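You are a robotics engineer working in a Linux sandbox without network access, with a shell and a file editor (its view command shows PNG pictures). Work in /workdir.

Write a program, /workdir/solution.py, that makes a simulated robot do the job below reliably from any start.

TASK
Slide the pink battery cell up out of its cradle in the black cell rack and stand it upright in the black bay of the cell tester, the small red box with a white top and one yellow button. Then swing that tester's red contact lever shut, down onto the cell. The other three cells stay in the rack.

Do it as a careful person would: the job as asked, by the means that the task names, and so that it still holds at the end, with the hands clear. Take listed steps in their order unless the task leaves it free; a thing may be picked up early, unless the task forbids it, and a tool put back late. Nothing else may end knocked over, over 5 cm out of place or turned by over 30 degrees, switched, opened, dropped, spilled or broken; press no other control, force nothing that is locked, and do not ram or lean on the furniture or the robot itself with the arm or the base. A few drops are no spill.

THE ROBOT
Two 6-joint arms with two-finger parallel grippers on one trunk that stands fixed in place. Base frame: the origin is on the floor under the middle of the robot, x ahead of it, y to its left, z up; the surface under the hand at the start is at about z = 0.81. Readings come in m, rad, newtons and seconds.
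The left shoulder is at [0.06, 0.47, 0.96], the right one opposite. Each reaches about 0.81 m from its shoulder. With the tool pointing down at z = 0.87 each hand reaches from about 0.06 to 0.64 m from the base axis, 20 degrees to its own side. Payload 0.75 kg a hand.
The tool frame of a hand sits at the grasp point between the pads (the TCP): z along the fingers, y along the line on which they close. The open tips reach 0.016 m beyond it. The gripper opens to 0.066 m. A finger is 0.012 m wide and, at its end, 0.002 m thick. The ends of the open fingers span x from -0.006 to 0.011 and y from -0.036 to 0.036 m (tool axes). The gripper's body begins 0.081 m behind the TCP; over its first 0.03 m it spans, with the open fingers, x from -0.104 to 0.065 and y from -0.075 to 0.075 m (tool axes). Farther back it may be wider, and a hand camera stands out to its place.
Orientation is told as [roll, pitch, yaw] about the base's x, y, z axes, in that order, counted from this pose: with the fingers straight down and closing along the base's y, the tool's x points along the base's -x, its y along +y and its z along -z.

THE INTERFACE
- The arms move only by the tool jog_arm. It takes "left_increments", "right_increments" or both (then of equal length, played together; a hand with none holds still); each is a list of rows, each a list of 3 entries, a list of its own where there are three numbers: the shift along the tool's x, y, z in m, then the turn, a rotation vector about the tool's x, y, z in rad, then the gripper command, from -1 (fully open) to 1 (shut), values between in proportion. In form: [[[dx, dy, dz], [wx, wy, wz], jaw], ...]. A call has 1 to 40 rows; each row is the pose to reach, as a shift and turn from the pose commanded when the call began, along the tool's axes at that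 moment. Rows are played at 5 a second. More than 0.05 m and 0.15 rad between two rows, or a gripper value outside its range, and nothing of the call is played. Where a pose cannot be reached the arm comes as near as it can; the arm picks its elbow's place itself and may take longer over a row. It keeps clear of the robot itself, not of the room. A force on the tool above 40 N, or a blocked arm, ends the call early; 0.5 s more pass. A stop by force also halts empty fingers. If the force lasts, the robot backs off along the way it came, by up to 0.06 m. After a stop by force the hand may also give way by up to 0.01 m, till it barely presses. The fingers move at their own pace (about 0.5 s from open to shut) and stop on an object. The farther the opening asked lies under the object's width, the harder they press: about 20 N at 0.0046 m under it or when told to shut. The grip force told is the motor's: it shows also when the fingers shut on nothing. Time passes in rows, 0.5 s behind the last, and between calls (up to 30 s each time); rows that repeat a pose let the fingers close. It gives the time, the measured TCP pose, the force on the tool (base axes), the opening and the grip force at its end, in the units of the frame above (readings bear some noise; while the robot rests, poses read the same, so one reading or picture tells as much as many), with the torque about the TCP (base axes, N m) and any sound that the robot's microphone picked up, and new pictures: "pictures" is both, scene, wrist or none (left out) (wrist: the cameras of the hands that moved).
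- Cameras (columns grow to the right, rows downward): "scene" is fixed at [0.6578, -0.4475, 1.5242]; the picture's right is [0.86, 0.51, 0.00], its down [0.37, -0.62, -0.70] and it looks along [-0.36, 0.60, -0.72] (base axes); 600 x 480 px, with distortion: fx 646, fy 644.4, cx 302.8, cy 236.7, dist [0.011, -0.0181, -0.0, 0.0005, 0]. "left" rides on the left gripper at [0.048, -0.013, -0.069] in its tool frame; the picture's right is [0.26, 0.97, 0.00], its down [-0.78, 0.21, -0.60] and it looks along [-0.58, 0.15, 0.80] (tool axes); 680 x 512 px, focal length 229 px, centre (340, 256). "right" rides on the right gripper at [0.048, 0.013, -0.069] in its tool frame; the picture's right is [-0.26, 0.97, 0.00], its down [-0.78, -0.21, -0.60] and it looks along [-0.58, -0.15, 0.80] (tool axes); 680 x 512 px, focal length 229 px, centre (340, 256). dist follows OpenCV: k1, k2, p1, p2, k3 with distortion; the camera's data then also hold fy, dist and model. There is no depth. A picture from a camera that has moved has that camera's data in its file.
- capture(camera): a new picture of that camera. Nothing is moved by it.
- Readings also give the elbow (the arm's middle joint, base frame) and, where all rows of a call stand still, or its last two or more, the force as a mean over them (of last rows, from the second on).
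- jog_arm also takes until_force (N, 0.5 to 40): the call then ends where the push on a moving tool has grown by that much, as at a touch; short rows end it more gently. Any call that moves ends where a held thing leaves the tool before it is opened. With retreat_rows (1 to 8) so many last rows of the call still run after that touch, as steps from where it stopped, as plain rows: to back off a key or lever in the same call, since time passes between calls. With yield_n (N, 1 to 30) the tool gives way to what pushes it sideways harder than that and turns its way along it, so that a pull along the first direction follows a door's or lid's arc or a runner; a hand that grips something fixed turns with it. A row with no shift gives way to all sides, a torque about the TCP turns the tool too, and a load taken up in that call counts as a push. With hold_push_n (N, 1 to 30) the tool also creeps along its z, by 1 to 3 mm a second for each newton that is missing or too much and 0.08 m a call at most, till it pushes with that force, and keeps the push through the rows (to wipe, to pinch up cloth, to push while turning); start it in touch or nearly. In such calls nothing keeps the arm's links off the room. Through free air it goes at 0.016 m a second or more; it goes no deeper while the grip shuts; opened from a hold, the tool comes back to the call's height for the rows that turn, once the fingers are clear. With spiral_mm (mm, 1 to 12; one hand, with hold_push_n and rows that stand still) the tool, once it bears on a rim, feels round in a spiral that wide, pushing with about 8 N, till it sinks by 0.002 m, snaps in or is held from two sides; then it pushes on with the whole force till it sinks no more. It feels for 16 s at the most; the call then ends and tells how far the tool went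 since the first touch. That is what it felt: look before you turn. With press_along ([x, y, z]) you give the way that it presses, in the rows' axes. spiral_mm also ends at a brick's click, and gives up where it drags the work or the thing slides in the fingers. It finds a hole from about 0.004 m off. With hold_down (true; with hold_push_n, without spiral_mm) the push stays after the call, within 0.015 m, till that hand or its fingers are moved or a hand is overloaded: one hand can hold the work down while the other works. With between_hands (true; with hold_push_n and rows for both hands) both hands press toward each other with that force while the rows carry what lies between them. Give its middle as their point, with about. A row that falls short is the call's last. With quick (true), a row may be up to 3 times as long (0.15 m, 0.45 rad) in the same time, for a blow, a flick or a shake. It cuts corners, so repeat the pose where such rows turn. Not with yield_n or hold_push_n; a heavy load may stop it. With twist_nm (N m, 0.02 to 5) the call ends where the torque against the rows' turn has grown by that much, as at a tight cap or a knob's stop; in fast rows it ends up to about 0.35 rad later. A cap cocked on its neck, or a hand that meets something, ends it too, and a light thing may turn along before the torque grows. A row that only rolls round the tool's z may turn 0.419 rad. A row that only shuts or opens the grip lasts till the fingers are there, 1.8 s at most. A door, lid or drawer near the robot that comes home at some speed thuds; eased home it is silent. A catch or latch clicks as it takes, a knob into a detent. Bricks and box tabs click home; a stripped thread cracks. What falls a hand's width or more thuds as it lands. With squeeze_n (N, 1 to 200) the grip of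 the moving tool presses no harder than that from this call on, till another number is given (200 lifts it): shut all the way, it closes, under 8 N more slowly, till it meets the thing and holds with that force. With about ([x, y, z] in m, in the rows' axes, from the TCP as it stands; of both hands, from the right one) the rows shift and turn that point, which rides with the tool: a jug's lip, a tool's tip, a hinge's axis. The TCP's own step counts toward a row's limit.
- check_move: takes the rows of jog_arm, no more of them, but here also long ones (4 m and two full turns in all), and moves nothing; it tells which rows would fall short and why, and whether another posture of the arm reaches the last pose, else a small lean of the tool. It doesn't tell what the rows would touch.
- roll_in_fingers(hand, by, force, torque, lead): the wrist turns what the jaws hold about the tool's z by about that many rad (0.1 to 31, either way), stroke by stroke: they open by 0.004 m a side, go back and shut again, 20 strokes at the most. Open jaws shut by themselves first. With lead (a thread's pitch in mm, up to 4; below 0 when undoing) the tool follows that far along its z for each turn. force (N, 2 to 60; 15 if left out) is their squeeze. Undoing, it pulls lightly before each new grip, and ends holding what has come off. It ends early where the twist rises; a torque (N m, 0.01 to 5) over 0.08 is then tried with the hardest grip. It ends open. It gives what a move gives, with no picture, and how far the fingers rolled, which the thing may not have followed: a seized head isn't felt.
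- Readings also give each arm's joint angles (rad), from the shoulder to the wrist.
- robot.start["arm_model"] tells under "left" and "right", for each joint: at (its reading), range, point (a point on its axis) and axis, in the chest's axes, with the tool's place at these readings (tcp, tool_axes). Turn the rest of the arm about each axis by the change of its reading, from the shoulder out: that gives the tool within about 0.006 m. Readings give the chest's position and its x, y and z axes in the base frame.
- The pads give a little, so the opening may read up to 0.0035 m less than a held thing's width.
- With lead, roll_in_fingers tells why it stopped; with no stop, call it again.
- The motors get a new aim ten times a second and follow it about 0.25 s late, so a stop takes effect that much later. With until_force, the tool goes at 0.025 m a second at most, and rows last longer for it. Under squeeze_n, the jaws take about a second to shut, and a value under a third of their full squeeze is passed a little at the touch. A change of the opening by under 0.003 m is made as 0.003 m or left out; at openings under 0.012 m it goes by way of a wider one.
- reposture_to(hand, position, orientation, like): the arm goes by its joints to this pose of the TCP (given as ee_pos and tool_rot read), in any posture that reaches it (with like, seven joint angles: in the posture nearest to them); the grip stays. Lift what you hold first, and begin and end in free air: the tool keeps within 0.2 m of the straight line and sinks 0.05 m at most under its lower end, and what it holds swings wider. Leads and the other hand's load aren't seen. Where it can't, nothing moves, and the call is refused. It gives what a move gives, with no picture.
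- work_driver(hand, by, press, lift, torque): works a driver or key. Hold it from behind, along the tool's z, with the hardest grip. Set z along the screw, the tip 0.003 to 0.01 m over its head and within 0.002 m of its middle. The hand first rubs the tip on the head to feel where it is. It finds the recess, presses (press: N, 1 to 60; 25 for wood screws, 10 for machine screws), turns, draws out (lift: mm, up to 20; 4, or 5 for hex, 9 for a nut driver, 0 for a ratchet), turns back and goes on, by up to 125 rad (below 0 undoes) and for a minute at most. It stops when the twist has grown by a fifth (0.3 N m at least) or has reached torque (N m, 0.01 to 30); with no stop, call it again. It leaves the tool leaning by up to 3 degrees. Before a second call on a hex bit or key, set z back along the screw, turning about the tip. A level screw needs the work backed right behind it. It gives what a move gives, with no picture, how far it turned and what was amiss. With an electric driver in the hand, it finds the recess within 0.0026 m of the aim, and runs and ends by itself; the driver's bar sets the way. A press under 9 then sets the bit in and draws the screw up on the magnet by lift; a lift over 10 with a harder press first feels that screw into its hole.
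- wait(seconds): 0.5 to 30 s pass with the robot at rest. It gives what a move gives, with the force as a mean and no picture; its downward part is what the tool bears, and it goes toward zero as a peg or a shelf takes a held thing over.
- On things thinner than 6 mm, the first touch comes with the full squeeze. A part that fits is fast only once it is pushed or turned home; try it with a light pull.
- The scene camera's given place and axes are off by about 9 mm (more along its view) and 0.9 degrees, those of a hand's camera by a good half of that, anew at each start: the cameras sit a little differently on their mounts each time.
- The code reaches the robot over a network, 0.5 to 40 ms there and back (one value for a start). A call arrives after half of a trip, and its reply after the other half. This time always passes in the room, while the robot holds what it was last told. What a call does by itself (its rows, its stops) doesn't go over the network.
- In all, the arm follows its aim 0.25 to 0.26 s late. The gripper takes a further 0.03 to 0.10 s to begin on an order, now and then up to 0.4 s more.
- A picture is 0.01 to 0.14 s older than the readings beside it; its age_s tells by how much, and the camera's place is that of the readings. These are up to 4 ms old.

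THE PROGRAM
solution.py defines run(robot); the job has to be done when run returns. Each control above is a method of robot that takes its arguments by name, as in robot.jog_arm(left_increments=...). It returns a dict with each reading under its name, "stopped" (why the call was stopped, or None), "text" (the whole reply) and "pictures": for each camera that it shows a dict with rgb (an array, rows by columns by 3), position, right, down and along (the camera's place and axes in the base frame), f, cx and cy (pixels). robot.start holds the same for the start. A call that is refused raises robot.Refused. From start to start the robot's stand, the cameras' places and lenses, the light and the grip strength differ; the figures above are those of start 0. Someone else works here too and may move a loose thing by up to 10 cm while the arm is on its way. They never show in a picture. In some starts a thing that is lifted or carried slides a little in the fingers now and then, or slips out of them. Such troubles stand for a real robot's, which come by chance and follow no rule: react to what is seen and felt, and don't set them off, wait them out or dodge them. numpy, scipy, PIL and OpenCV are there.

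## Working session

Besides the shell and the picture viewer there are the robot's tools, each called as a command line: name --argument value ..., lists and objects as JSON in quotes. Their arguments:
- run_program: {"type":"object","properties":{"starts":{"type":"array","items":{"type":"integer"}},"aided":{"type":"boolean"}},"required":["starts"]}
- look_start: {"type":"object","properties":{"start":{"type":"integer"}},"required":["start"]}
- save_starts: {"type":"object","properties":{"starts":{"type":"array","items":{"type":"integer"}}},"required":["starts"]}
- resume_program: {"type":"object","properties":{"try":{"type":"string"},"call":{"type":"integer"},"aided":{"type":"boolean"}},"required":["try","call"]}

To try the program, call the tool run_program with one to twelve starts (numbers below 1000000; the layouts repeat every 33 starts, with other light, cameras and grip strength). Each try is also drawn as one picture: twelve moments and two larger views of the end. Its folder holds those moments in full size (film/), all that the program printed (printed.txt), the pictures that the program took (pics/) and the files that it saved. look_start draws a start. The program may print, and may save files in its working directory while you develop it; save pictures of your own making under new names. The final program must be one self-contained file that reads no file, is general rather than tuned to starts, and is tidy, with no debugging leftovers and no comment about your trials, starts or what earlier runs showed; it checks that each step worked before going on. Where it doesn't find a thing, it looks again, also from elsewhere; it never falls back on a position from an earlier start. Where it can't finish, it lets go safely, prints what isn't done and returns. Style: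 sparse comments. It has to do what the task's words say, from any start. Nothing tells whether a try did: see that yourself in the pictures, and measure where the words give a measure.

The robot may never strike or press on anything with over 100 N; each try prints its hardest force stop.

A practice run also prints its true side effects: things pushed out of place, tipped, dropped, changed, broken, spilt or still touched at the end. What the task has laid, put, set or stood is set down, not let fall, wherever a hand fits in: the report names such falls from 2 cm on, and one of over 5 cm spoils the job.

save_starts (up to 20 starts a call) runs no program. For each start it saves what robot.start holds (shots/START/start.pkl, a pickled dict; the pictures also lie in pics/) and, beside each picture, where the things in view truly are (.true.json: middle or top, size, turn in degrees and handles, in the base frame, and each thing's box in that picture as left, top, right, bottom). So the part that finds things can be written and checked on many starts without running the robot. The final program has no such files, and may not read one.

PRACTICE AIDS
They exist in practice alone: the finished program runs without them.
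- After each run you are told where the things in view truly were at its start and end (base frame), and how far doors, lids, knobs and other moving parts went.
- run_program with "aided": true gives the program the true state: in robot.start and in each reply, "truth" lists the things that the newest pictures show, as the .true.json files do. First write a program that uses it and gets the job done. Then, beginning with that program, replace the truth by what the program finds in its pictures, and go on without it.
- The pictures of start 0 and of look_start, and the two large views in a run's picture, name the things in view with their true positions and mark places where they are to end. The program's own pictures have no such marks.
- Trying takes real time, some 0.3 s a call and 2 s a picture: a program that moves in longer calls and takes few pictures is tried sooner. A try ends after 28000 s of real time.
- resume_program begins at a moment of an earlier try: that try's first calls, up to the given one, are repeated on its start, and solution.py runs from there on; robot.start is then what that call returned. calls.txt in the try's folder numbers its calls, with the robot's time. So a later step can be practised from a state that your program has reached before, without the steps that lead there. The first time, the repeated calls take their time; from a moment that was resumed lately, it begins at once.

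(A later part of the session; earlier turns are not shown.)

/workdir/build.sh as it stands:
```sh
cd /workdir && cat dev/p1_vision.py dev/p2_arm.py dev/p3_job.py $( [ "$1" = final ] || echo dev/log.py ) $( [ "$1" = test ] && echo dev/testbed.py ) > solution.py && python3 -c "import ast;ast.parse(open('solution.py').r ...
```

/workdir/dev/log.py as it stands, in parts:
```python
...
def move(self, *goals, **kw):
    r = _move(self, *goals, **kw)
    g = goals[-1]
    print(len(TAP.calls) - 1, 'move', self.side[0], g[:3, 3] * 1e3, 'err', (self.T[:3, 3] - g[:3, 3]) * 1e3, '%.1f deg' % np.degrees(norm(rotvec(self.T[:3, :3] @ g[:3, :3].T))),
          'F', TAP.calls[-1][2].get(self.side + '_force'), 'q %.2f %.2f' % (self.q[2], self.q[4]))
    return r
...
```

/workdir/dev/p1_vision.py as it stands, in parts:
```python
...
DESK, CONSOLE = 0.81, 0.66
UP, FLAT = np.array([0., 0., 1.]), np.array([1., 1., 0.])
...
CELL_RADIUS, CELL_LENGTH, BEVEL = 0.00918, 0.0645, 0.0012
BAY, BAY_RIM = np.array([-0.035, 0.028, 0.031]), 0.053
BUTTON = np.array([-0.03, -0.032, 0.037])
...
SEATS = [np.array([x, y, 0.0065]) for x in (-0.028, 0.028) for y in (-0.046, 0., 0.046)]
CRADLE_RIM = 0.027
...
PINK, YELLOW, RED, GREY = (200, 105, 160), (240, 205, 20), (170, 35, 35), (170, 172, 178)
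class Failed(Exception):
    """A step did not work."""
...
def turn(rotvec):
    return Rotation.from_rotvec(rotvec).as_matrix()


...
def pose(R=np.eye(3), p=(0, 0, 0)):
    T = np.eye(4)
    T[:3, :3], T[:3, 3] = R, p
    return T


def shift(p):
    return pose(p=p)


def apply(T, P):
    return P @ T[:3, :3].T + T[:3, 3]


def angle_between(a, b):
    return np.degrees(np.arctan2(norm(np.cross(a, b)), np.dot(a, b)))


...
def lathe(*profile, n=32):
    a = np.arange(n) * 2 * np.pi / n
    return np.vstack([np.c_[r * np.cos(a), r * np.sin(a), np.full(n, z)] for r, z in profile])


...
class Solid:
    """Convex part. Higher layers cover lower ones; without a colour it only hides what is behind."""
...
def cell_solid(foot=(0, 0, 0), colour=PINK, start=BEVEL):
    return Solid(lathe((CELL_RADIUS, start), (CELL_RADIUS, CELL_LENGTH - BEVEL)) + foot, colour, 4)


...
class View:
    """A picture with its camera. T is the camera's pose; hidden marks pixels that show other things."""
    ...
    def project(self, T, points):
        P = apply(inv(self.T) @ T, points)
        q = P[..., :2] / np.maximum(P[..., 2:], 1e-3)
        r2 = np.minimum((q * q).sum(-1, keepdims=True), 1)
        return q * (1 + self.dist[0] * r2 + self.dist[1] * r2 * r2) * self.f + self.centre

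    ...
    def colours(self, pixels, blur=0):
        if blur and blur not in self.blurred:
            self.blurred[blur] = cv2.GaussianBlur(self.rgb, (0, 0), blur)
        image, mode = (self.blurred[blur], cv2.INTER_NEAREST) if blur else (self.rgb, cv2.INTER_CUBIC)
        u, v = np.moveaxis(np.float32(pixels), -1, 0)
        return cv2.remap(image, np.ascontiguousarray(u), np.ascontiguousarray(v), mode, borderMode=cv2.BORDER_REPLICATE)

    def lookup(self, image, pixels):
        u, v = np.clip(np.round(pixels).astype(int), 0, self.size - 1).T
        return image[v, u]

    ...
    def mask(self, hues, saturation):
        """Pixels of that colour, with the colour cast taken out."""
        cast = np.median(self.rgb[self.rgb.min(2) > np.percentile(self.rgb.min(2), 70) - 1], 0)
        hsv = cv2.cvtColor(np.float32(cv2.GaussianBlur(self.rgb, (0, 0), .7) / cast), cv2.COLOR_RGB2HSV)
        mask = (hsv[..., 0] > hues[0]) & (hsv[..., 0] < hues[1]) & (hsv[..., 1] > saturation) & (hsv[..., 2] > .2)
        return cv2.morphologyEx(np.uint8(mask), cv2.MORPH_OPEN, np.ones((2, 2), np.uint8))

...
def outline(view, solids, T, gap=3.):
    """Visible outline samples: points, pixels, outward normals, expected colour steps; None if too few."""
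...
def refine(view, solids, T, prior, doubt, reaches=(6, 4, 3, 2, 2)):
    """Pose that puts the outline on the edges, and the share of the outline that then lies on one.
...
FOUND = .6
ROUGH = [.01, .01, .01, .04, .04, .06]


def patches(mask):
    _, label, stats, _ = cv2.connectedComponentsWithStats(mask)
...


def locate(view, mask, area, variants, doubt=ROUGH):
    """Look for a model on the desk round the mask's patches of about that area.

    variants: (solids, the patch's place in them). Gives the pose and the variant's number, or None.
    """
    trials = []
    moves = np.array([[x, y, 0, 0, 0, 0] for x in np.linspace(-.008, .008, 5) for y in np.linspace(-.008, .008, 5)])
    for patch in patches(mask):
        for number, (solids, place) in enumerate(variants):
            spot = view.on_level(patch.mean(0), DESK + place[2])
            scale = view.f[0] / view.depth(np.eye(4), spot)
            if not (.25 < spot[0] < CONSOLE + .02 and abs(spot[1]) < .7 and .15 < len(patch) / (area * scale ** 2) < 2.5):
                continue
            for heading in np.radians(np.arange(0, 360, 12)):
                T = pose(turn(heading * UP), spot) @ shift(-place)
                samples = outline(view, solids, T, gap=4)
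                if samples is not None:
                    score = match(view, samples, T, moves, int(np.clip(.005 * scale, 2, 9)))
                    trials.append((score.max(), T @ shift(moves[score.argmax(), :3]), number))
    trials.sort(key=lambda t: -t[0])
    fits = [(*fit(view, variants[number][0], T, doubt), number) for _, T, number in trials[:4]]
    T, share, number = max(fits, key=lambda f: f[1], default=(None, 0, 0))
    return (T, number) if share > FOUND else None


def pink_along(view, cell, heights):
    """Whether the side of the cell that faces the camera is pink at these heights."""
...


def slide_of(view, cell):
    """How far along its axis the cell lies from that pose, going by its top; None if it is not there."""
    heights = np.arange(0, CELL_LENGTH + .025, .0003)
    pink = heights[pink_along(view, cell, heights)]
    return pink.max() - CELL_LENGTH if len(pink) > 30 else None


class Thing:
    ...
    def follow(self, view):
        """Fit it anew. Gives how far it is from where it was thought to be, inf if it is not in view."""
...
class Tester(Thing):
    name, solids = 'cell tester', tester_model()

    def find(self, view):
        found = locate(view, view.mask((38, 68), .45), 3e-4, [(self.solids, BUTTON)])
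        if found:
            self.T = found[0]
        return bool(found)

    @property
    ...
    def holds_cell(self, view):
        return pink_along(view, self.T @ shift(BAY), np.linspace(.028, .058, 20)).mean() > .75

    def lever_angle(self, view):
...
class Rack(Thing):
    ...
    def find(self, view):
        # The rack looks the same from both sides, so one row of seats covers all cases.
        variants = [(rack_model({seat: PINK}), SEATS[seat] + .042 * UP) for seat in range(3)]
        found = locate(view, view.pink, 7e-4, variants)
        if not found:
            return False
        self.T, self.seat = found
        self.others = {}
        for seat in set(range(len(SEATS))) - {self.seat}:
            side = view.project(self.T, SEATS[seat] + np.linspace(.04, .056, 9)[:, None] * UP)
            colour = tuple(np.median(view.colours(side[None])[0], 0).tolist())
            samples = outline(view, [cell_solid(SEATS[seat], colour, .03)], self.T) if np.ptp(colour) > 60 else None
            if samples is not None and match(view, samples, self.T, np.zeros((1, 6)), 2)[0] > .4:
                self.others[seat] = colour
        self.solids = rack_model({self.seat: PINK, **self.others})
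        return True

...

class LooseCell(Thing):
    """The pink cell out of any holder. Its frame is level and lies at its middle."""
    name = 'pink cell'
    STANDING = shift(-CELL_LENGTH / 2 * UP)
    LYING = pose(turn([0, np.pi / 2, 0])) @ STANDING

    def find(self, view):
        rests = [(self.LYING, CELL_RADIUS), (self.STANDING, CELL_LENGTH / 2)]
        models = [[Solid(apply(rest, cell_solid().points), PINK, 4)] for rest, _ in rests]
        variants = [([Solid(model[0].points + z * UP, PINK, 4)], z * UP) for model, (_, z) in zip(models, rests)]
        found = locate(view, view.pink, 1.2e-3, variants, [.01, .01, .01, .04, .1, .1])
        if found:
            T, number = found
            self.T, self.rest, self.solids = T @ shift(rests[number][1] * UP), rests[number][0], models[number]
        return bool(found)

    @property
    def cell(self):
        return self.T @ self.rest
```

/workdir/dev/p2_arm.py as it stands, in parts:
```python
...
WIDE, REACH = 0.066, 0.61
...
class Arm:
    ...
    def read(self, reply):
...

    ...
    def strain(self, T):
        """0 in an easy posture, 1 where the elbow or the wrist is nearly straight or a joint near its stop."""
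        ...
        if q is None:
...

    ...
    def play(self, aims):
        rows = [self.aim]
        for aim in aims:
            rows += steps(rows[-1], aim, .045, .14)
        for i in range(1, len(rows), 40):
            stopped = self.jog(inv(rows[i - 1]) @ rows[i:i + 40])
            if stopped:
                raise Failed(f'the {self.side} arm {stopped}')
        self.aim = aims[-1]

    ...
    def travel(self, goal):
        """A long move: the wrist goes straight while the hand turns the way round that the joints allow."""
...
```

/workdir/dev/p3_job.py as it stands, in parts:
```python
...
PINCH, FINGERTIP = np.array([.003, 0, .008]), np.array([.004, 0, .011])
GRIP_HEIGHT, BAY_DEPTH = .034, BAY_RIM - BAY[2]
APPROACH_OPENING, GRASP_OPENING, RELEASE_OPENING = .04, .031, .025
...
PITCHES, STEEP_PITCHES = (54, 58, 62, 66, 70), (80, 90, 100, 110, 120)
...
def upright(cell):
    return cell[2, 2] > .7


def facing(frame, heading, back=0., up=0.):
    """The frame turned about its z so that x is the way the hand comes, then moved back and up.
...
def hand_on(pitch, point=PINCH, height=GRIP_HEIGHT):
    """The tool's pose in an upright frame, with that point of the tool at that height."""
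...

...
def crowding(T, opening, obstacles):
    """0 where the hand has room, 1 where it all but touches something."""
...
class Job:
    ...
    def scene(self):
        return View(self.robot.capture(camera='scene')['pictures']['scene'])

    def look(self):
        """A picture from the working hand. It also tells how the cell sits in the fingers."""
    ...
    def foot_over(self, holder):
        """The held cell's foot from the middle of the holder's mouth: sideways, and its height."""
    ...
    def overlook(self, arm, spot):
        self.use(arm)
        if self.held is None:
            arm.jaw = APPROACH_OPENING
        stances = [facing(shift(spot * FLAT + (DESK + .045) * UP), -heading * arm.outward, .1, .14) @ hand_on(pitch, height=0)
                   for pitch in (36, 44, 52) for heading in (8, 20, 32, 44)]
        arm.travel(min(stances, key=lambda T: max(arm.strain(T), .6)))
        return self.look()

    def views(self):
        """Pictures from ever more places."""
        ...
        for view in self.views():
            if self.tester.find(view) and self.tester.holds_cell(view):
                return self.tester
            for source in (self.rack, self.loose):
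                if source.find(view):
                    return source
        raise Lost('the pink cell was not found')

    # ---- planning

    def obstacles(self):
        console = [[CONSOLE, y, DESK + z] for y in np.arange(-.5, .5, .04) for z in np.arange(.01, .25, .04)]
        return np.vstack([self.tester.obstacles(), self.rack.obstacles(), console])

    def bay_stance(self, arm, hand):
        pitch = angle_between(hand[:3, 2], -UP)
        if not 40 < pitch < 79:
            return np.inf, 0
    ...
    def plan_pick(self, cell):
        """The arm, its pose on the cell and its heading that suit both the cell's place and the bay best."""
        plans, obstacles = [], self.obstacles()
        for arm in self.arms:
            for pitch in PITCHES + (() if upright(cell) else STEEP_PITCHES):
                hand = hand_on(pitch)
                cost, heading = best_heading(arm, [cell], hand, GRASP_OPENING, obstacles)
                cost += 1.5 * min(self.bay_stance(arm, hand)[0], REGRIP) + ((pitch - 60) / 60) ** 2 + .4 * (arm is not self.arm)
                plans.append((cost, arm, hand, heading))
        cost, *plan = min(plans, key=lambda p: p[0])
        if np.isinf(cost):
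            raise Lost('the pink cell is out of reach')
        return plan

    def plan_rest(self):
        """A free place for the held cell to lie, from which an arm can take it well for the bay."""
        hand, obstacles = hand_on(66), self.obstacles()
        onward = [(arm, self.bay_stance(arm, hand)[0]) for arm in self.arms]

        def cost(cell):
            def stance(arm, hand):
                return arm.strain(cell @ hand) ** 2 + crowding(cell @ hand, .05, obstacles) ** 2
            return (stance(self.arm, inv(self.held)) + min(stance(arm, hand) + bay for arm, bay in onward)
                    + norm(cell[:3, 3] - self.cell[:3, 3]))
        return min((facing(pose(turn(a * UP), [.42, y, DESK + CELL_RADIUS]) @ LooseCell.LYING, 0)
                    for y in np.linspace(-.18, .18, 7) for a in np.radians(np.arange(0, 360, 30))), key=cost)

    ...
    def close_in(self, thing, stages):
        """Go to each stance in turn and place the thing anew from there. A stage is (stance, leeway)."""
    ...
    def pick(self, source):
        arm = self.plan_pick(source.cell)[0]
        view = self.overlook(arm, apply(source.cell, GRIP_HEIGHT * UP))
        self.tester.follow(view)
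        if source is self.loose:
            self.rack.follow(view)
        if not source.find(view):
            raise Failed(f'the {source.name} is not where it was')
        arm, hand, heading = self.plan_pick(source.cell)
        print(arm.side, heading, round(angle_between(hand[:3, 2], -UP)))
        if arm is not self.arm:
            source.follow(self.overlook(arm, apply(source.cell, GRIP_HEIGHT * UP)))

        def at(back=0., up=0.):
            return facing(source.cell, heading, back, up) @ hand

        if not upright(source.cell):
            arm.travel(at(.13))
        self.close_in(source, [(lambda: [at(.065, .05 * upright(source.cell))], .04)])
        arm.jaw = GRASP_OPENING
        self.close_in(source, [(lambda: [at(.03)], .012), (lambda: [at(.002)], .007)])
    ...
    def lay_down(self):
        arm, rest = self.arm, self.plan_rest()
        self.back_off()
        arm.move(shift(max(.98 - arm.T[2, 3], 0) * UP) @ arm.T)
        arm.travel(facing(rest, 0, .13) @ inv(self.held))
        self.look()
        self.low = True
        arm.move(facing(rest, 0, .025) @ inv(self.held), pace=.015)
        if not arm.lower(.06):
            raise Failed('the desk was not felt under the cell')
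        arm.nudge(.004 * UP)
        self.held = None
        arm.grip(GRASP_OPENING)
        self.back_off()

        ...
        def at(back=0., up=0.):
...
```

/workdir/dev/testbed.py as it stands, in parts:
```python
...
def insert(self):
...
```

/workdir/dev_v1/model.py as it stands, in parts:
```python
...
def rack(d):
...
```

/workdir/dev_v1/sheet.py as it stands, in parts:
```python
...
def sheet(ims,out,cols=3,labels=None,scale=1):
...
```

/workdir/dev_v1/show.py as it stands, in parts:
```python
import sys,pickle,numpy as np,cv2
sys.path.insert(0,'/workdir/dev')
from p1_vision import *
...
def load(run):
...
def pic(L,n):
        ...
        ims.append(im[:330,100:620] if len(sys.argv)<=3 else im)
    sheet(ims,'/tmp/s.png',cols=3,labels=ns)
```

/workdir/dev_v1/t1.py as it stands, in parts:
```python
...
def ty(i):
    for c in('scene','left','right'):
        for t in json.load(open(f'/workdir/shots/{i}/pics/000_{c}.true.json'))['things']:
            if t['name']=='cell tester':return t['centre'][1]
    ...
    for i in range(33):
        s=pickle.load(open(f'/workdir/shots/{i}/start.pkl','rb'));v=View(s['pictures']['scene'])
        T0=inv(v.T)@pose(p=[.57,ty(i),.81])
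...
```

View /workdir/runs/015_start3/film.png

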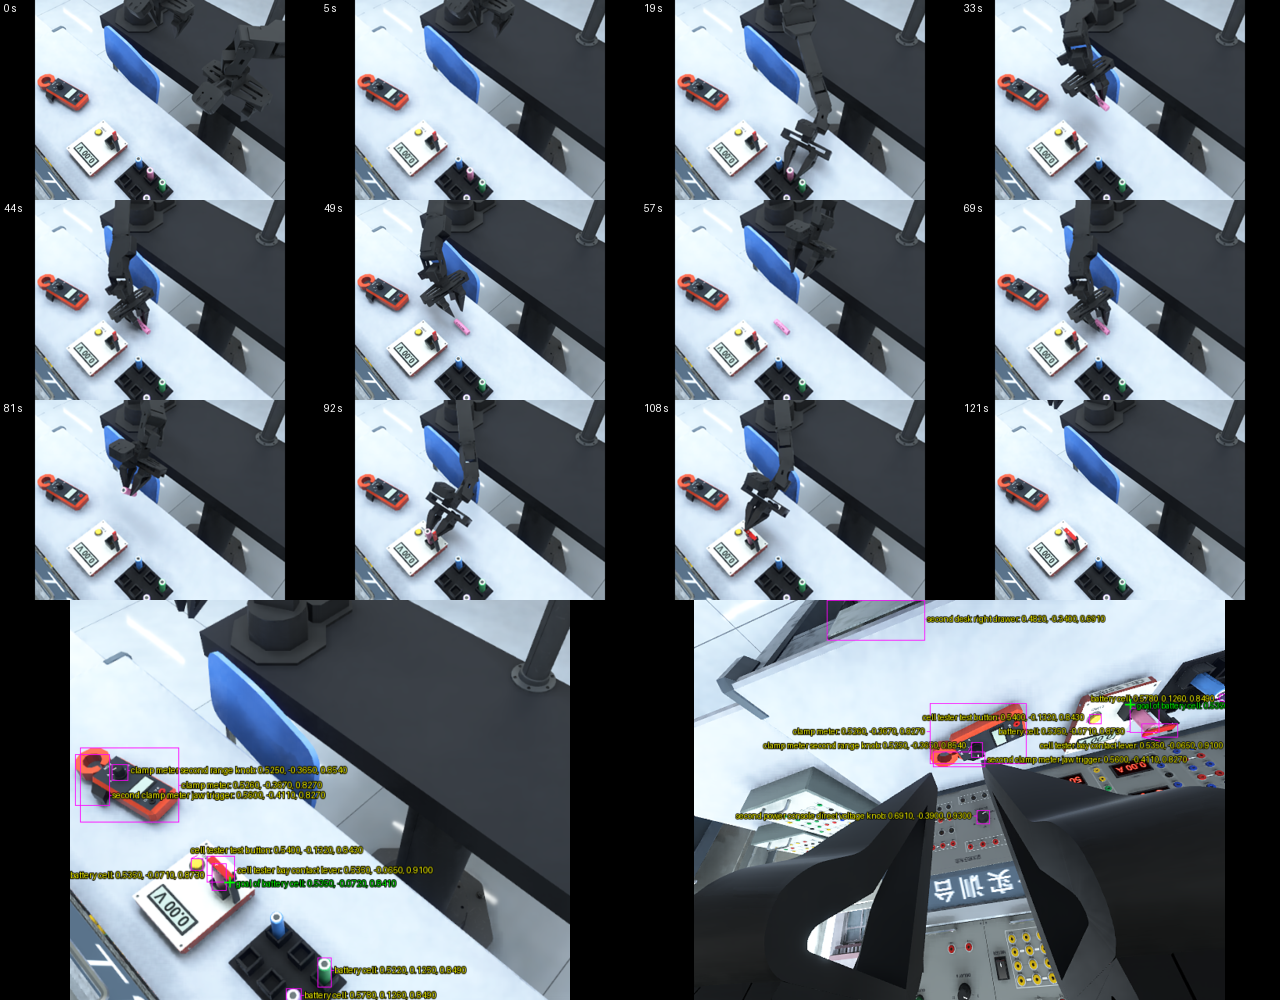

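```bash
cd /workdir && cat > dev/ends.py <<'EOF'
import sys;sys.path.insert(0,'/workdir/dev')
from show import *
ims=[];lab=[]
for a in sys.argv[1:]:
    run,ns=a.split(':')
    L=load(run)
    for n in map(int,ns.split(',')):
        v=View(pic(L,n));p=patches(v.pink)
        if not p: continue
        lo,hi=p[0].min(0),p[0].max(0);c=(lo+hi)//2;r=int(max(hi-lo)*.7)+6
        im=np.pad(np.uint8(v.rgb),((r,r),(r,r),(0,0)))[c[1]:c[1]+2*r,c[0]:c[0]+2*r]
        ims.append(cv2.resize(im,(250,250),interpolation=cv2.INTER_CUBIC));lab.append(f'{run[-6:]} {n}')
sheet(ims,'/tmp/s.png',cols=5,labels=lab)
EOF
python - <<'EOF'
import sys;sys.path.insert(0,'/workdir/dev')
from show import *
for r in ('015_start3','015_start4'):
    L=load(r);print([(i,c[1]['camera'][0]) for i,c in enumerate(L['calls']) if c[0]=='capture'])
    print([ (x['centre'],x['yaw'],x['tilt']) for x in L['calls'][-5][2].get('truth',[]) if x['name']=='battery cell'])
EOF
cat runs/015_start4/dev.txt | cut -c1-150 | sed -n 16,45p
```

```text
[(1, 'l'), (2, 'r'), (3, 's'), (6, 'r'), (8, 'r'), (10, 'r'), (12, 'r'), (16, 'r'), (20, 'r'), (36, 's'), (38, 'r'), (41, 'r'), (43, 'r'), (45, 'r'), (49, 'r'), (52, 'r'), (54, 'r'), (56, 'r'), (63, 'r'), (65, 'r'), (68, 'r'), (70, 'r'), (75, 'r')]
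[([0.535, -0.071, 0.873], -114.0, 0), ([0.522, 0.033, 0.849], -90.0, 0), ([0.522, 0.125, 0.849], -90.0, 0), ([0.578, 0.126, 0.849], -90.0, 0)]
[(1, 'l'), (2, 'r'), (3, 's'), (6, 'l'), (8, 'l'), (10, 'l'), (12, 'l'), (16, 'l'), (20, 'l'), (37, 's'), (39, 'l'), (42, 'l'), (44, 'l'), (46, 'l'), (50, 'l'), (53, 'l'), (55, 'l'), (57, 'l'), (60, 'l'), (66, 'l'), (70, 'l'), (78, 'l'), (80, 'l'), (83, 'l'), (85, 'l'), (90, 'l')]
[([0.535, 0.026, 0.873], 93.0, 180), ([0.522, 0.134, 0.849], -90.0, 0), ([0.522, 0.226, 0.849], -90.0, 0), ([0.578, 0.226, 0.849], -90.0, 0)]
17 move l [466.8 206.1 935.9] err [-1.   0.2  0.3] 0.3 deg F [12.3, -11.6, -9.1] q 2.14 0.84
18 move l [465.8 206.3 980. ] err [-0.3  1.6  1.2] 0.4 deg F [-1.4, 1.3, -12.0] q 2.11 0.81
19 move l [414.6 176.8 955.4] err [-1.1 -0.5 -2.3] 0.4 deg F [-13.6, 14.3, -5.6] q 1.52 1.24
20 fit 1 0.81 [4.2 0.9 0.6] [ 1.6 -5.2 -0. ]
21 move l [414.  176.3 851. ] err [-0.5 -0.8 -0.5] 0.3 deg F [3.5, -3.9, 5.8] q 1.68 0.98
36 move l [393.  164.3 877.2] err [1.  0.8 1.4] 0.3 deg F [-0.6, 1.7, -11.2] q 1.67 1.06
38 move l [ 316.3  186.5 1003.2] err [0.1 2.6 3.9] 0.6 deg F [8.7, -13.7, 1.2] q 2.05 0.94
39 fit 13 0.96 [  0.3  30.8 -27.1] [-2.8  3.2  6.1]
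39 fit 13 0.83 [-19.2   5.  -20.1] [ 1.5  0.3 -0.7]
left 5 70
40 move l [432.8 179.  947.5] err [-0.1  0.3 -3.8] 0.2 deg F [-23.8, 12.6, -4.7] q 1.07 1.72
41 move l [425.9 181.6 882.9] err [ 1.  -0.9 -0.4] 0.3 deg F [6.4, -2.3, 6.2] q 1.22 1.55
42 fit 1 0.87 [ -3.  -16.9  14.5] [-0.   0.7 -0.6]
43 move l [429.4 167.4 862.6] err [ 0.8 -1.1 -0.1] 0.2 deg F [-13.4, 8.9, 2.3] q 1.17 1.53
44 fit 1 0.92 [ 0.3  0.3 -0.9] [ 0.4 -0.9 -0.1]
45 move l [426.1 168.7 834. ] err [1.  0.4 1.2] 0.3 deg F [5.2, -2.6, 6.7] q 1.23 1.45
46 fit 1 0.84 [ 2.  -0.1 -0.5] [-0.1 -1.1  0.1]
47 move l [427.5 169.5 831.5] err [-0.   0.7  1.2] 0.2 deg F [22.5, -13.4, -3.1] q 1.24 1.43
49 move l [427.6 170.3 872.6] err [-0.8  0.8 -2.1] 0.2 deg F [-2.0, 1.0, -9.4] q 1.21 1.51
50 fit 1 0.74 [3.7 0.5 1.3] [ 1.4 -3.4 -0. ]
51 move l [426.8 171.1 950.5] err [ 0.3  0.1 -3.5] 0.2 deg F [-2.6, 1.0, -9.6] q 1.07 1.71
bay heading 12 0.3
52 move l [ 436.7   67.2 1003.2] err [-1.1  1.2 -1.6] 0.2 deg F [10.2, -14.8, 0.0] q 1.35 1.02
53 fit 1 0.88 [0.7 0.1 0.1] [-0.  -2.9  0. ]
53 fit 13 0.95 [-10.9 -16.   -0.5] [-0.9  0.9 -1. ]
54 move l [468.1  27.7 909.2] err [-0.7 -0.3 -0.1] 0.5 deg F [-9.2, 21.9, 2.4] q 1.21 1.11
55 fit 1 0.90 [-3.2 -0.5  1.1] [-0.8  4.3  0. ]
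55 fit 13 0.96 [9.3 7.4 0.5] [-0.8 -1.2  0.1]
56 move l [532.9  48.7 897.8] err [-0.3 -0.1  0.6] 0.1 deg F [-14.6, 19.9, 3.3] q 1.13 1.05
57 fit 1 0.90 [-0.2 -0.1  0.6] [-0.6  1.7  0. ]
```

```bash
cd /workdir && python dev/ends.py 015_start3:36,38,41,43,45 015_start4:37,39,42,44,46 015_start3:3,6,8,10,12
```

```text
(no output)
```

View /tmp/s.png

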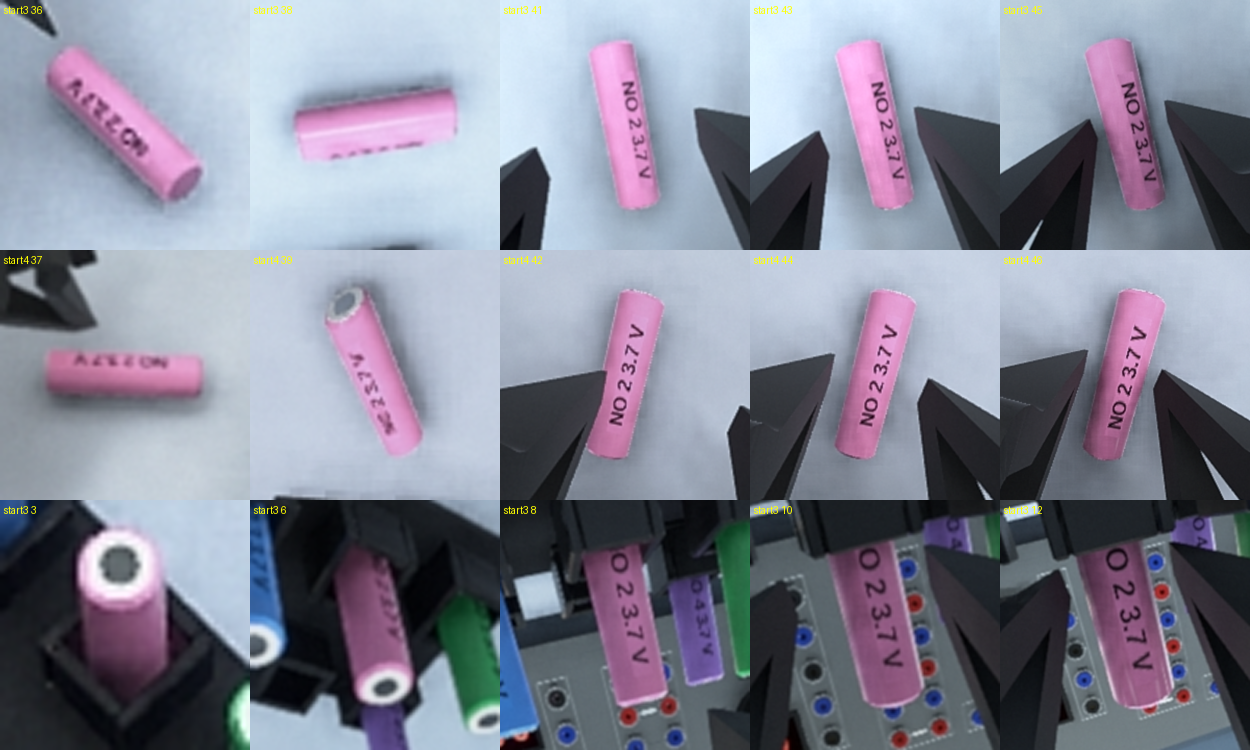

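```bash
cd /workdir && python - <<'EOF'
import re
p='dev/p1_vision.py';s=open(p).read()
s=s.replace('''    variants: (solids, the patch's place in them). Gives the pose and the variant's number, or None.
''','''    variants: (solids, the patch's place in them). Gives the pose, the fit's share and the variant's number.
''')
s=s.replace('''    T, share, number = max(fits, key=lambda f: f[1], default=(None, 0, 0))
    return (T, number) if share > FOUND else None
''','''    return max(fits, key=lambda f: f[1], default=(None, 0, 0))
''')
s=s.replace('''def slide_of(view, cell):''','''def stands_at(view, cell):
    return pink_along(view, cell, np.linspace(.028, .058, 20)).mean() > .7


def slide_of(view, cell):''')
s=s.replace('''        found = locate(view, view.mask((38, 68), .45), 3e-4, [(self.solids, BUTTON)])
        if found:
            self.T = found[0]
        return bool(found)
''','''        T, share, _ = locate(view, view.mask((38, 68), .45), 3e-4, [(self.solids, BUTTON)])
        if share > FOUND:
            self.T = T
        return share > FOUND
''')
s=s.replace('''        return pink_along(view, self.T @ shift(BAY), np.linspace(.028, .058, 20)).mean() > .75
''','''        return stands_at(view, self.T @ shift(BAY))
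''')
s=s.replace('''        found = locate(view, view.pink, 7e-4, variants)
        if not found:
            return False
        self.T, self.seat = found
        self.others = {}
''','''        T, share, seat = locate(view, view.pink, 7e-4, variants)
        if share <= FOUND or not stands_at(view, T @ shift(SEATS[seat])):
            return False
        self.T, self.seat, self.others = T, seat, {}
''')
i=s.index('class LooseCell')
s=s[:i]+'''class LooseCell(Thing):
    """The pink cell out of any holder. Its frame lies at its middle."""
    name, solids = 'pink cell', [cell_solid(-CELL_LENGTH / 2 * UP)]

    def find(self, view):
        fits = []
        for tilt in np.radians([90, 65, 40, 0]):
            rest = pose(turn([0, tilt, 0]))
            points = apply(rest, self.solids[0].points)
            middles = [(ground - points[:, 2].min()) * UP for ground in (0, CRADLE_RIM)]
            variants = [([Solid(points + middle, PINK, 4)], middle) for middle in middles]
            T, share, number = locate(view, view.pink, 1.2e-3, variants, [.01, .01, .01, .04, .1, .1])
            if share > FOUND:
                fits.append((share + .08 * (not fits), T @ shift(middles[number]) @ rest))
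        if fits:
            before, self.T = self.T, max(fits, key=lambda f: f[0])[1]
            if before is not None and before[:3, 2] @ self.T[:3, 2] < 0:
                self.T = self.T @ FLIP
        return bool(fits)

    def orient(self, view):
        """Point the frame at the top, which has a white ring; the foot is plain. Tells whether an end showed."""
        eye = (inv(self.T) @ view.T)[:3, 3]
        end = np.sign(eye[2]) * CELL_LENGTH / 2 * UP
        if abs((eye - end)[2]) < .42 * norm(eye - end):
            return False
        pixels = view.project(self.T, lathe((.0015, 0), (.0055, 0)) + end)
        middle, ring = np.median(view.colours(pixels.reshape(2, -1, 2))[..., 1], 1)
        side = np.median(view.rgb[view.pink > 0, 1])
        is_top, is_foot = ring > 1.3 * middle, .8 < ring / middle < 1.15 and .4 < ring / side < 1.1
        print('end', view.n, round(abs((eye - end)[2]) / norm(eye - end), 2), middle, ring, side)
        if view.lookup(view.hidden, pixels).any() or not (is_top or is_foot):
            return False
        if is_top != (eye[2] > 0):
            self.T = self.T @ FLIP
        return True

    @property
    def cell(self):
        return self.T @ shift(-CELL_LENGTH / 2 * UP)
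'''
s=s.replace('''ROUGH = [.01, .01, .01, .04, .04, .06]
''','''ROUGH = [.01, .01, .01, .04, .04, .06]
FLIP = np.diag([1., -1., -1., 1.])
''')
open(p,'w').write(s)

p='dev/p2_arm.py';s=open(p).read()
s=s.replace("f'the {self.side} arm {stopped}'","f'the {self.side} arm: {stopped}'")
open(p,'w').write(s)

p='dev/p3_job.py';s=open(p).read()
s=s.replace("return cell[2, 2] > .7","return abs(cell[2, 2]) > .7")
s=s.replace('''            for pitch in PITCHES + (() if upright(cell) else STEEP_PITCHES):
                hand = hand_on(pitch)
''','''            for pitch in PITCHES + STEEP_PITCHES:
                hand = hand_on(pitch)
                if angle_between((facing(cell, 0) @ hand)[:3, 2], -UP) > 75:
                    continue
''')
s=s.replace('''pose(turn(a * UP), [.42, y, DESK + CELL_RADIUS]) @ LooseCell.LYING, 0)''','''pose(turn(a * UP), [.42, y, DESK + CELL_RADIUS]) @ lying, 0)''')
s=s.replace('''        hand, obstacles = hand_on(66), self.obstacles()
''','''        hand, obstacles = hand_on(66), self.obstacles()
        lying = pose(turn([0, np.pi / 2, 0])) @ shift(-CELL_LENGTH / 2 * UP)
''')
s=s.replace('''    # ---- planning
''','''    def find_top(self, view):
        """Look at an end of the loose cell to learn which way round it is."""
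        arm, loose, obstacles = self.arm, self.loose, self.obstacles()
        stances = [facing(loose.T @ end, 0, CLEAR, -.16) @ hand_on(pitch) for end in (np.eye(4), FLIP) for pitch in (60, 80, 100)]
        stances.sort(key=lambda T: max(arm.strain(T), .5) + crowding(T, arm.jaw, obstacles))
        while not loose.orient(view):
            if upright(loose.T) or len(stances) < 3:
                raise Failed('the top of the cell was not made out')
            arm.travel(stances.pop(0))
            view = self.look()
            if not loose.find(view):
                raise Failed('the pink cell is not where it was')

    # ---- planning
''')
s=s.replace('''        if source is self.loose:
            self.rack.follow(view)
        if not source.find(view):
            raise Failed(f'the {source.name} is not where it was')
''','''        if not source.find(view):
            raise Failed(f'the {source.name} is not where it was')
        if source is self.loose:
            self.rack.follow(view)
            self.find_top(view)
''')
s=s.replace('''        def at(back=0., up=0.):
            return facing(source.cell, heading, back, up) @ hand

        if not upright(source.cell):
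            arm.travel(at(.13))
        self.close_in(source, [(lambda: [at(.065, .05 * upright(source.cell))], .04)])
''','''        def at(back=0.):
            return facing(source.cell, heading, back) @ hand

        if not upright(source.cell):
            arm.travel(at(CLEAR))
        self.close_in(source, [(lambda: [shift(.05 * upright(source.cell) * UP) @ at(.065)], .04)])
''')
s=s.replace("arm.travel(facing(rest, 0, .13) @ inv(self.held))","arm.travel(facing(rest, 0, CLEAR) @ inv(self.held))")
s=s.replace("GRIP_HEIGHT, BAY_DEPTH = .034, BAY_RIM - BAY[2]","GRIP_HEIGHT, BAY_DEPTH, CLEAR = .034, BAY_RIM - BAY[2], .15")
s=s.replace('''            self.look()
            height = self.foot_over(rack)[1]
''','''            rack.follow(self.look())
            height = self.foot_over(rack)[1]
''')
open(p,'w').write(s)
EOF
cat > dev/t9.py <<'EOF'
import sys,pickle,json,time;sys.path.insert(0,'/workdir/dev')
from p1_vision import *
np.set_printoptions(precision=1,suppress=True,linewidth=200)
def ty(i):
    for c in('scene','left','right'):
        for t in json.load(open(f'/workdir/shots/{i}/pics/000_{c}.true.json'))['things']:
            if t['name']=='cell tester':return t['centre'][1]
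def one(i):
    s=pickle.load(open(f'/workdir/shots/{i}/start.pkl','rb'));line='%d'%i
    v=View(s['pictures']['scene'])
    for th,p in((Tester(),[.57,ty(i),.81]),(Rack(),[.55,ty(i)+.18,.81])):
        if th.find(v):
            line+=' %s %dmm %.2f'%(th.name[0],norm(th.T[:3,3]-p)*1e3,refine(v,th.solids,th.T,th.T,ROUGH,(2,))[1])
            if th.name[0]=='r':line+=' %d:'%th.seat+''.join(map(str,th.others))+' %.2f'%pink_along(v,th.cell,np.linspace(.028,.058,20)).mean()
        else: line+=' -'
    return line
from multiprocessing import Pool
print(' | '.join(Pool(4).map(one,range(33))))
EOF
nproc; python dev/t9.py
cat > dev/t10.py <<'EOF'
import sys,time;sys.path.insert(0,'/workdir/dev')
from show import *
np.set_printoptions(precision=2,suppress=True,linewidth=200)
for a in sys.argv[1:]:
    run,ns=a.split(':');L=load(run)
    for n in map(int,ns.split(',')):
        v=View(pic(L,n));v.n=n;c=LooseCell();t=time.time()
        ok=c.find(v)
        tr=[(x['centre'],x['yaw'],x['tilt']) for x in L['calls'][n][2].get('truth',[]) if x['name']=='battery cell' and x['tilt']>5]
        print(run,n,ok,(c.orient(v),c.T[:3,3]*1e3,c.T[:3,2]) if ok else '',tr,'%.1fs'%(time.time()-t))
EOF
python dev/t10.py 015_start3:36,38,41 015_start4:37,39,42
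```

```text
2
0 c 10mm 0.96 r 12mm 0.86 1:02 1.00 | 1 c 36mm 0.97 r 34mm 0.95 1:025 1.00 | 2 c 19mm 0.89 - | 3 c 10mm 0.95 r 9mm 0.81 1: 1.00 | 4 c 15mm 0.96 r 14mm 0.91 1:25 1.00 | 5 c 23mm 0.96 r 13mm 0.81 1:025 1.00 | 6 c 23mm 0.93 r 22mm 0.92 1: 1.00 | 7 c 18mm 0.96 r 15mm 0.82 1:0 1.00 | 8 c 11mm 0.93 - | 9 c 19mm 0.96 r 18mm 0.97 1:0 1.00 | 10 c 19mm 0.97 r 19mm 0.90 1:025 0.75 | 11 c 51mm 0.80 r 41mm 0.92 1:025 1.00 | 12 c 9mm 0.80 r 8mm 0.90 1:0 1.00 | 13 c 11mm 0.95 r 11mm 0.94 1:025 1.00 | 14 c 20mm 0.96 r 24mm 0.92 1:025 0.85 | 15 c 8mm 0.92 r 6mm 0.94 1:02 1.00 | 16 c 6mm 0.97 - | 17 c 12mm 0.94 r 13mm 0.89 1:02 1.00 | 18 c 14mm 0.96 r 13mm 0.96 1:2 1.00 | 19 c 16mm 0.96 r 15mm 0.95 1:2 1.00 | 20 c 13mm 0.95 r 13mm 0.91 1:025 0.80 | 21 c 14mm 0.96 - | 22 c 14mm 0.94 r 14mm 0.86 1:025 1.00 | 23 c 10mm 0.94 r 11mm 0.85 1:0 1.00 | 24 c 13mm 0.94 r 12mm 0.97 1:025 1.00 | 25 c 19mm 0.95 r 16mm 0.96 1:025 1.00 | 26 c 13mm 0.96 r 11mm 0.79 1:025 1.00 | 27 c 14mm 0.93 - | 28 c 19mm 0.95 r 17mm 0.95 1:0 1.00 | 29 c 5mm 0.93 r 6mm 0.94 1:0 1.00 | 30 c 47mm 0.78 r 39mm 0.94 1:025 1.00 | 31 c 3mm 0.96 r 2mm 0.83 1:025 1.00 | 32 c 2mm 0.96 r 3mm 0.80 1: 1.00
015_start3 36 True (False, array([434.56, -60.09, 818.18]), array([0.04, 1.  , 0.  ])) [([0.424, -0.063, 0.819], 178.0, 90)] 0.7s
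015_start3 38 True (False, array([422.64, -61.  , 823.54]), array([ 0.01, -1.  , -0.06])) [([0.424, -0.063, 0.819], 178.0, 90)] 0.9s
015_start3 41 True (False, array([425.64, -61.39, 825.98]), array([0.03, 1.  , 0.  ])) [([0.424, -0.063, 0.819], 178.0, 90)] 1.0s
015_start4 37 True (False, array([419.19, 173.02, 819.12]), array([-0.91, -0.42,  0.03])) [([0.421, 0.167, 0.819], 114.0, 90)] 0.7s
end 39 0.5 153.68256 161.69193 152.0
015_start4 39 True (True, array([412.76, 186.49, 810.59]), array([ 0.86,  0.5 , -0.07])) [([0.421, 0.167, 0.819], 114.0, 90)] 0.9s
015_start4 42 True (False, array([414.77, 168.96, 825.4 ]), array([-0.87, -0.49,  0.1 ])) [([0.421, 0.167, 0.819], 114.0, 90)] 1.2s
```

```bash
cd /workdir && cat > dev/t11.py <<'EOF'
import sys,time;sys.path.insert(0,'/workdir/dev')
from show import *
ims=[];lab=[]
for a in sys.argv[1:]:
    run,ns=a.split(':');L=load(run)
    for n in map(int,ns.split(',')):
        v=View(pic(L,n));v.n=n;c=LooseCell()
        if not c.find(v): continue
        x=v.project(c.T,c.solids[0].points);lo,hi=x.min(0),x.max(0);m=((lo+hi)//2).astype(int);r=int(max(hi-lo)*.6)+4;k=400/(2*r)
        im=cv2.resize(np.pad(np.uint8(v.rgb),((r,r),(r,r),(0,0)))[m[1]:m[1]+2*r,m[0]:m[0]+2*r],(400,400),interpolation=cv2.INTER_CUBIC)
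        eye=(inv(c.T)@v.T)[:3,3];end=np.sign(eye[2])*CELL_LENGTH/2*UP
        for P,col in((outline(v,c.solids,c.T)[1],(0,255,0)),(v.project(c.T,lathe((.0015,0),(.0055,0),n=12)+end),(255,0,0))):
            for q in P: cv2.circle(im,tuple(int(z) for z in (q-m+r+.5)*k),1,col,-1)
        ims.append(im);lab.append(f'{run[-6:]} {n} %.2f'%(abs((eye-end)[2])/norm(eye-end)))
sheet(ims,'/tmp/s.png',cols=3,labels=lab)
EOF
python dev/t11.py 015_start3:36 015_start4:39
```

```text
(no output)
```

View /tmp/s.png

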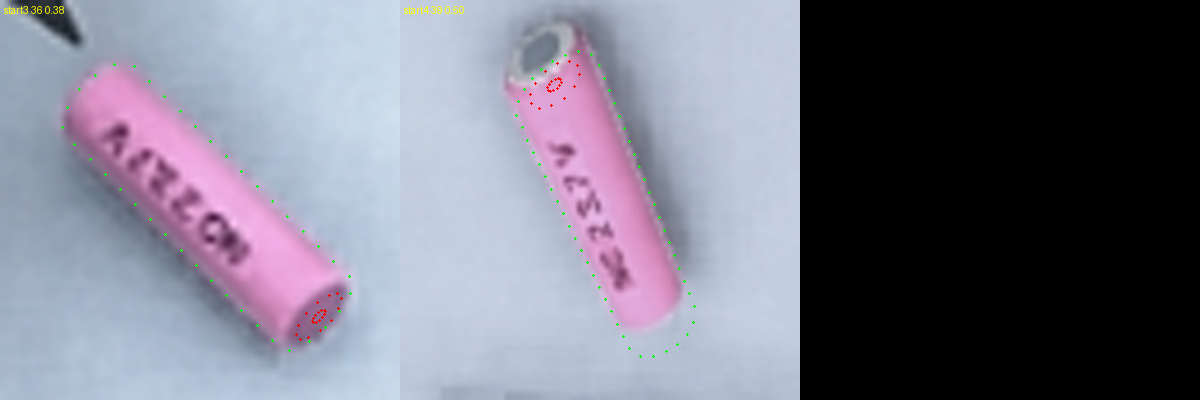

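```bash
cd /workdir && python - <<'EOF'
p='dev/p1_vision.py';s=open(p).read()
i=s.index('    def orient(self, view):');j=s.index('    @property\n    def cell(self):\n        return self.T @ shift(-CELL_LENGTH')
s=s[:i]+'''    def orient(self, view):
        """Point the frame at the top, which has a white ring; the foot is plain. Tells whether an end showed."""
        if (inv(self.T) @ view.T)[2, 3] < 0:
            self.T = self.T @ FLIP
        slide = slide_of(view, self.cell)
        if slide is None or angle_between(view.T[:3, 3] - apply(self.cell, CELL_LENGTH * UP), self.T[:3, 2]) > 66:
            return False
        self.T = self.T @ shift(slide * UP)
        faces = [lathe((.0015, z), (.0055, z)) for z in CELL_LENGTH + np.linspace(-.003, .003, 13)]
        pixels = view.project(self.cell, np.array(faces))
        middle, ring = np.split(view.colours(pixels)[..., 1], 2, 1)
        contrast = np.max(np.percentile(ring, 30, 1) / np.median(middle, 1))
        shade = np.median(ring, 1).min() / np.median(view.rgb[view.pink > 0, 1])
        print('end', view.n, round(angle_between(view.T[:3, 3] - apply(self.cell, CELL_LENGTH * UP), self.T[:3, 2])), round(slide * 1e3, 1), round(contrast, 2), round(shade, 2))
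        if view.lookup(view.hidden, np.vstack(pixels)).any():
            return False
        if contrast < 1.12 and .4 < shade < 1:
            self.T = self.T @ FLIP
            return True
        return contrast > 1.25

'''+s[j:]
open(p,'w').write(s)
EOF
sed -i 's/> 66:/> 70:/' dev/p1_vision.py; python dev/t10.py 015_start3:36,38 015_start4:39; sed -i 's/> 70:/> 66:/' dev/p1_vision.py
sed -i "s/^MODE = .*/MODE = 'drop'/" dev/testbed.py; sh build.sh test
```

```text
end 36 68 7.2 1.03 1.19
015_start3 36 True (np.False_, array([434.85, -52.9 , 818.19]), array([0.04, 1.  , 0.  ])) [([0.424, -0.063, 0.819], 178.0, 90)] 0.7s
015_start3 38 True (False, array([422.64, -61.  , 823.54]), array([-0.01,  1.  ,  0.06])) [([0.424, -0.063, 0.819], 178.0, 90)] 0.9s
end 39 61 6.6 1.34 0.97
015_start4 39 True (np.True_, array([407.07, 183.17, 811.04]), array([-0.86, -0.5 ,  0.07])) [([0.421, 0.167, 0.819], 114.0, 90)] 0.9s
```

```bash
cd /workdir && python - <<'EOF'
p='dev/p1_vision.py';s=open(p).read()
s=s.replace('''        self.T = self.T @ shift(slide * UP)
        faces = [lathe((.0015, z), (.0055, z)) for z in CELL_LENGTH + np.linspace(-.003, .003, 13)]
''','''        faces = [lathe((.0015, z), (.0055, z)) for z in CELL_LENGTH + slide + np.linspace(-.009, .003, 25)]
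''')
s=s.replace('> 66:','> 62:')
open(p,'w').write(s)
p='dev/p3_job.py';s=open(p).read()
i=s.index('    def find_top');j=s.index('    # ---- planning')
s=s[:i]+'''    def find_top(self, view):
        """Look at an end of the loose cell to learn which way round it is."""
        arm, loose, obstacles = self.arm, self.loose, self.obstacles()
        stances = [facing(loose.T @ end, 0, .07, -.16) @ hand_on(pitch) for end in (np.eye(4), FLIP) for pitch in (60, 80, 100)]
        stances.sort(key=lambda T: max(arm.strain(T), .5) + crowding(T, WIDE, obstacles))
        while not loose.orient(view):
            if upright(loose.T) or len(stances) < 4:
                raise Failed('the top of the cell was not made out')
            above = shift((CLEAR - .07) * UP) @ stances[0]
            arm.travel(above)
            arm.move(stances.pop(0))
            view = self.look()
            arm.move(above)
            if not loose.find(view):
                raise Failed('the pink cell is not where it was')

'''+s[j:]
open(p,'w').write(s)
EOF
sed -i 's/> 62:/> 70:/' dev/p1_vision.py; python dev/t10.py 015_start3:36,38 015_start4:39; sed -i 's/> 70:/> 62:/' dev/p1_vision.py; sh build.sh test
```

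```text
end 36 68 7.2 1.03 0.7
015_start3 36 True (True, array([434.56, -60.09, 818.18]), array([-0.04, -1.  , -0.  ])) [([0.424, -0.063, 0.819], 178.0, 90)] 0.7s
015_start3 38 True (False, array([422.64, -61.  , 823.54]), array([-0.01,  1.  ,  0.06])) [([0.424, -0.063, 0.819], 178.0, 90)] 0.9s
end 39 60 6.6 1.34 0.97
015_start4 39 True (np.True_, array([412.76, 186.49, 810.59]), array([-0.86, -0.5 ,  0.07])) [([0.421, 0.167, 0.819], 114.0, 90)] 0.9s
```

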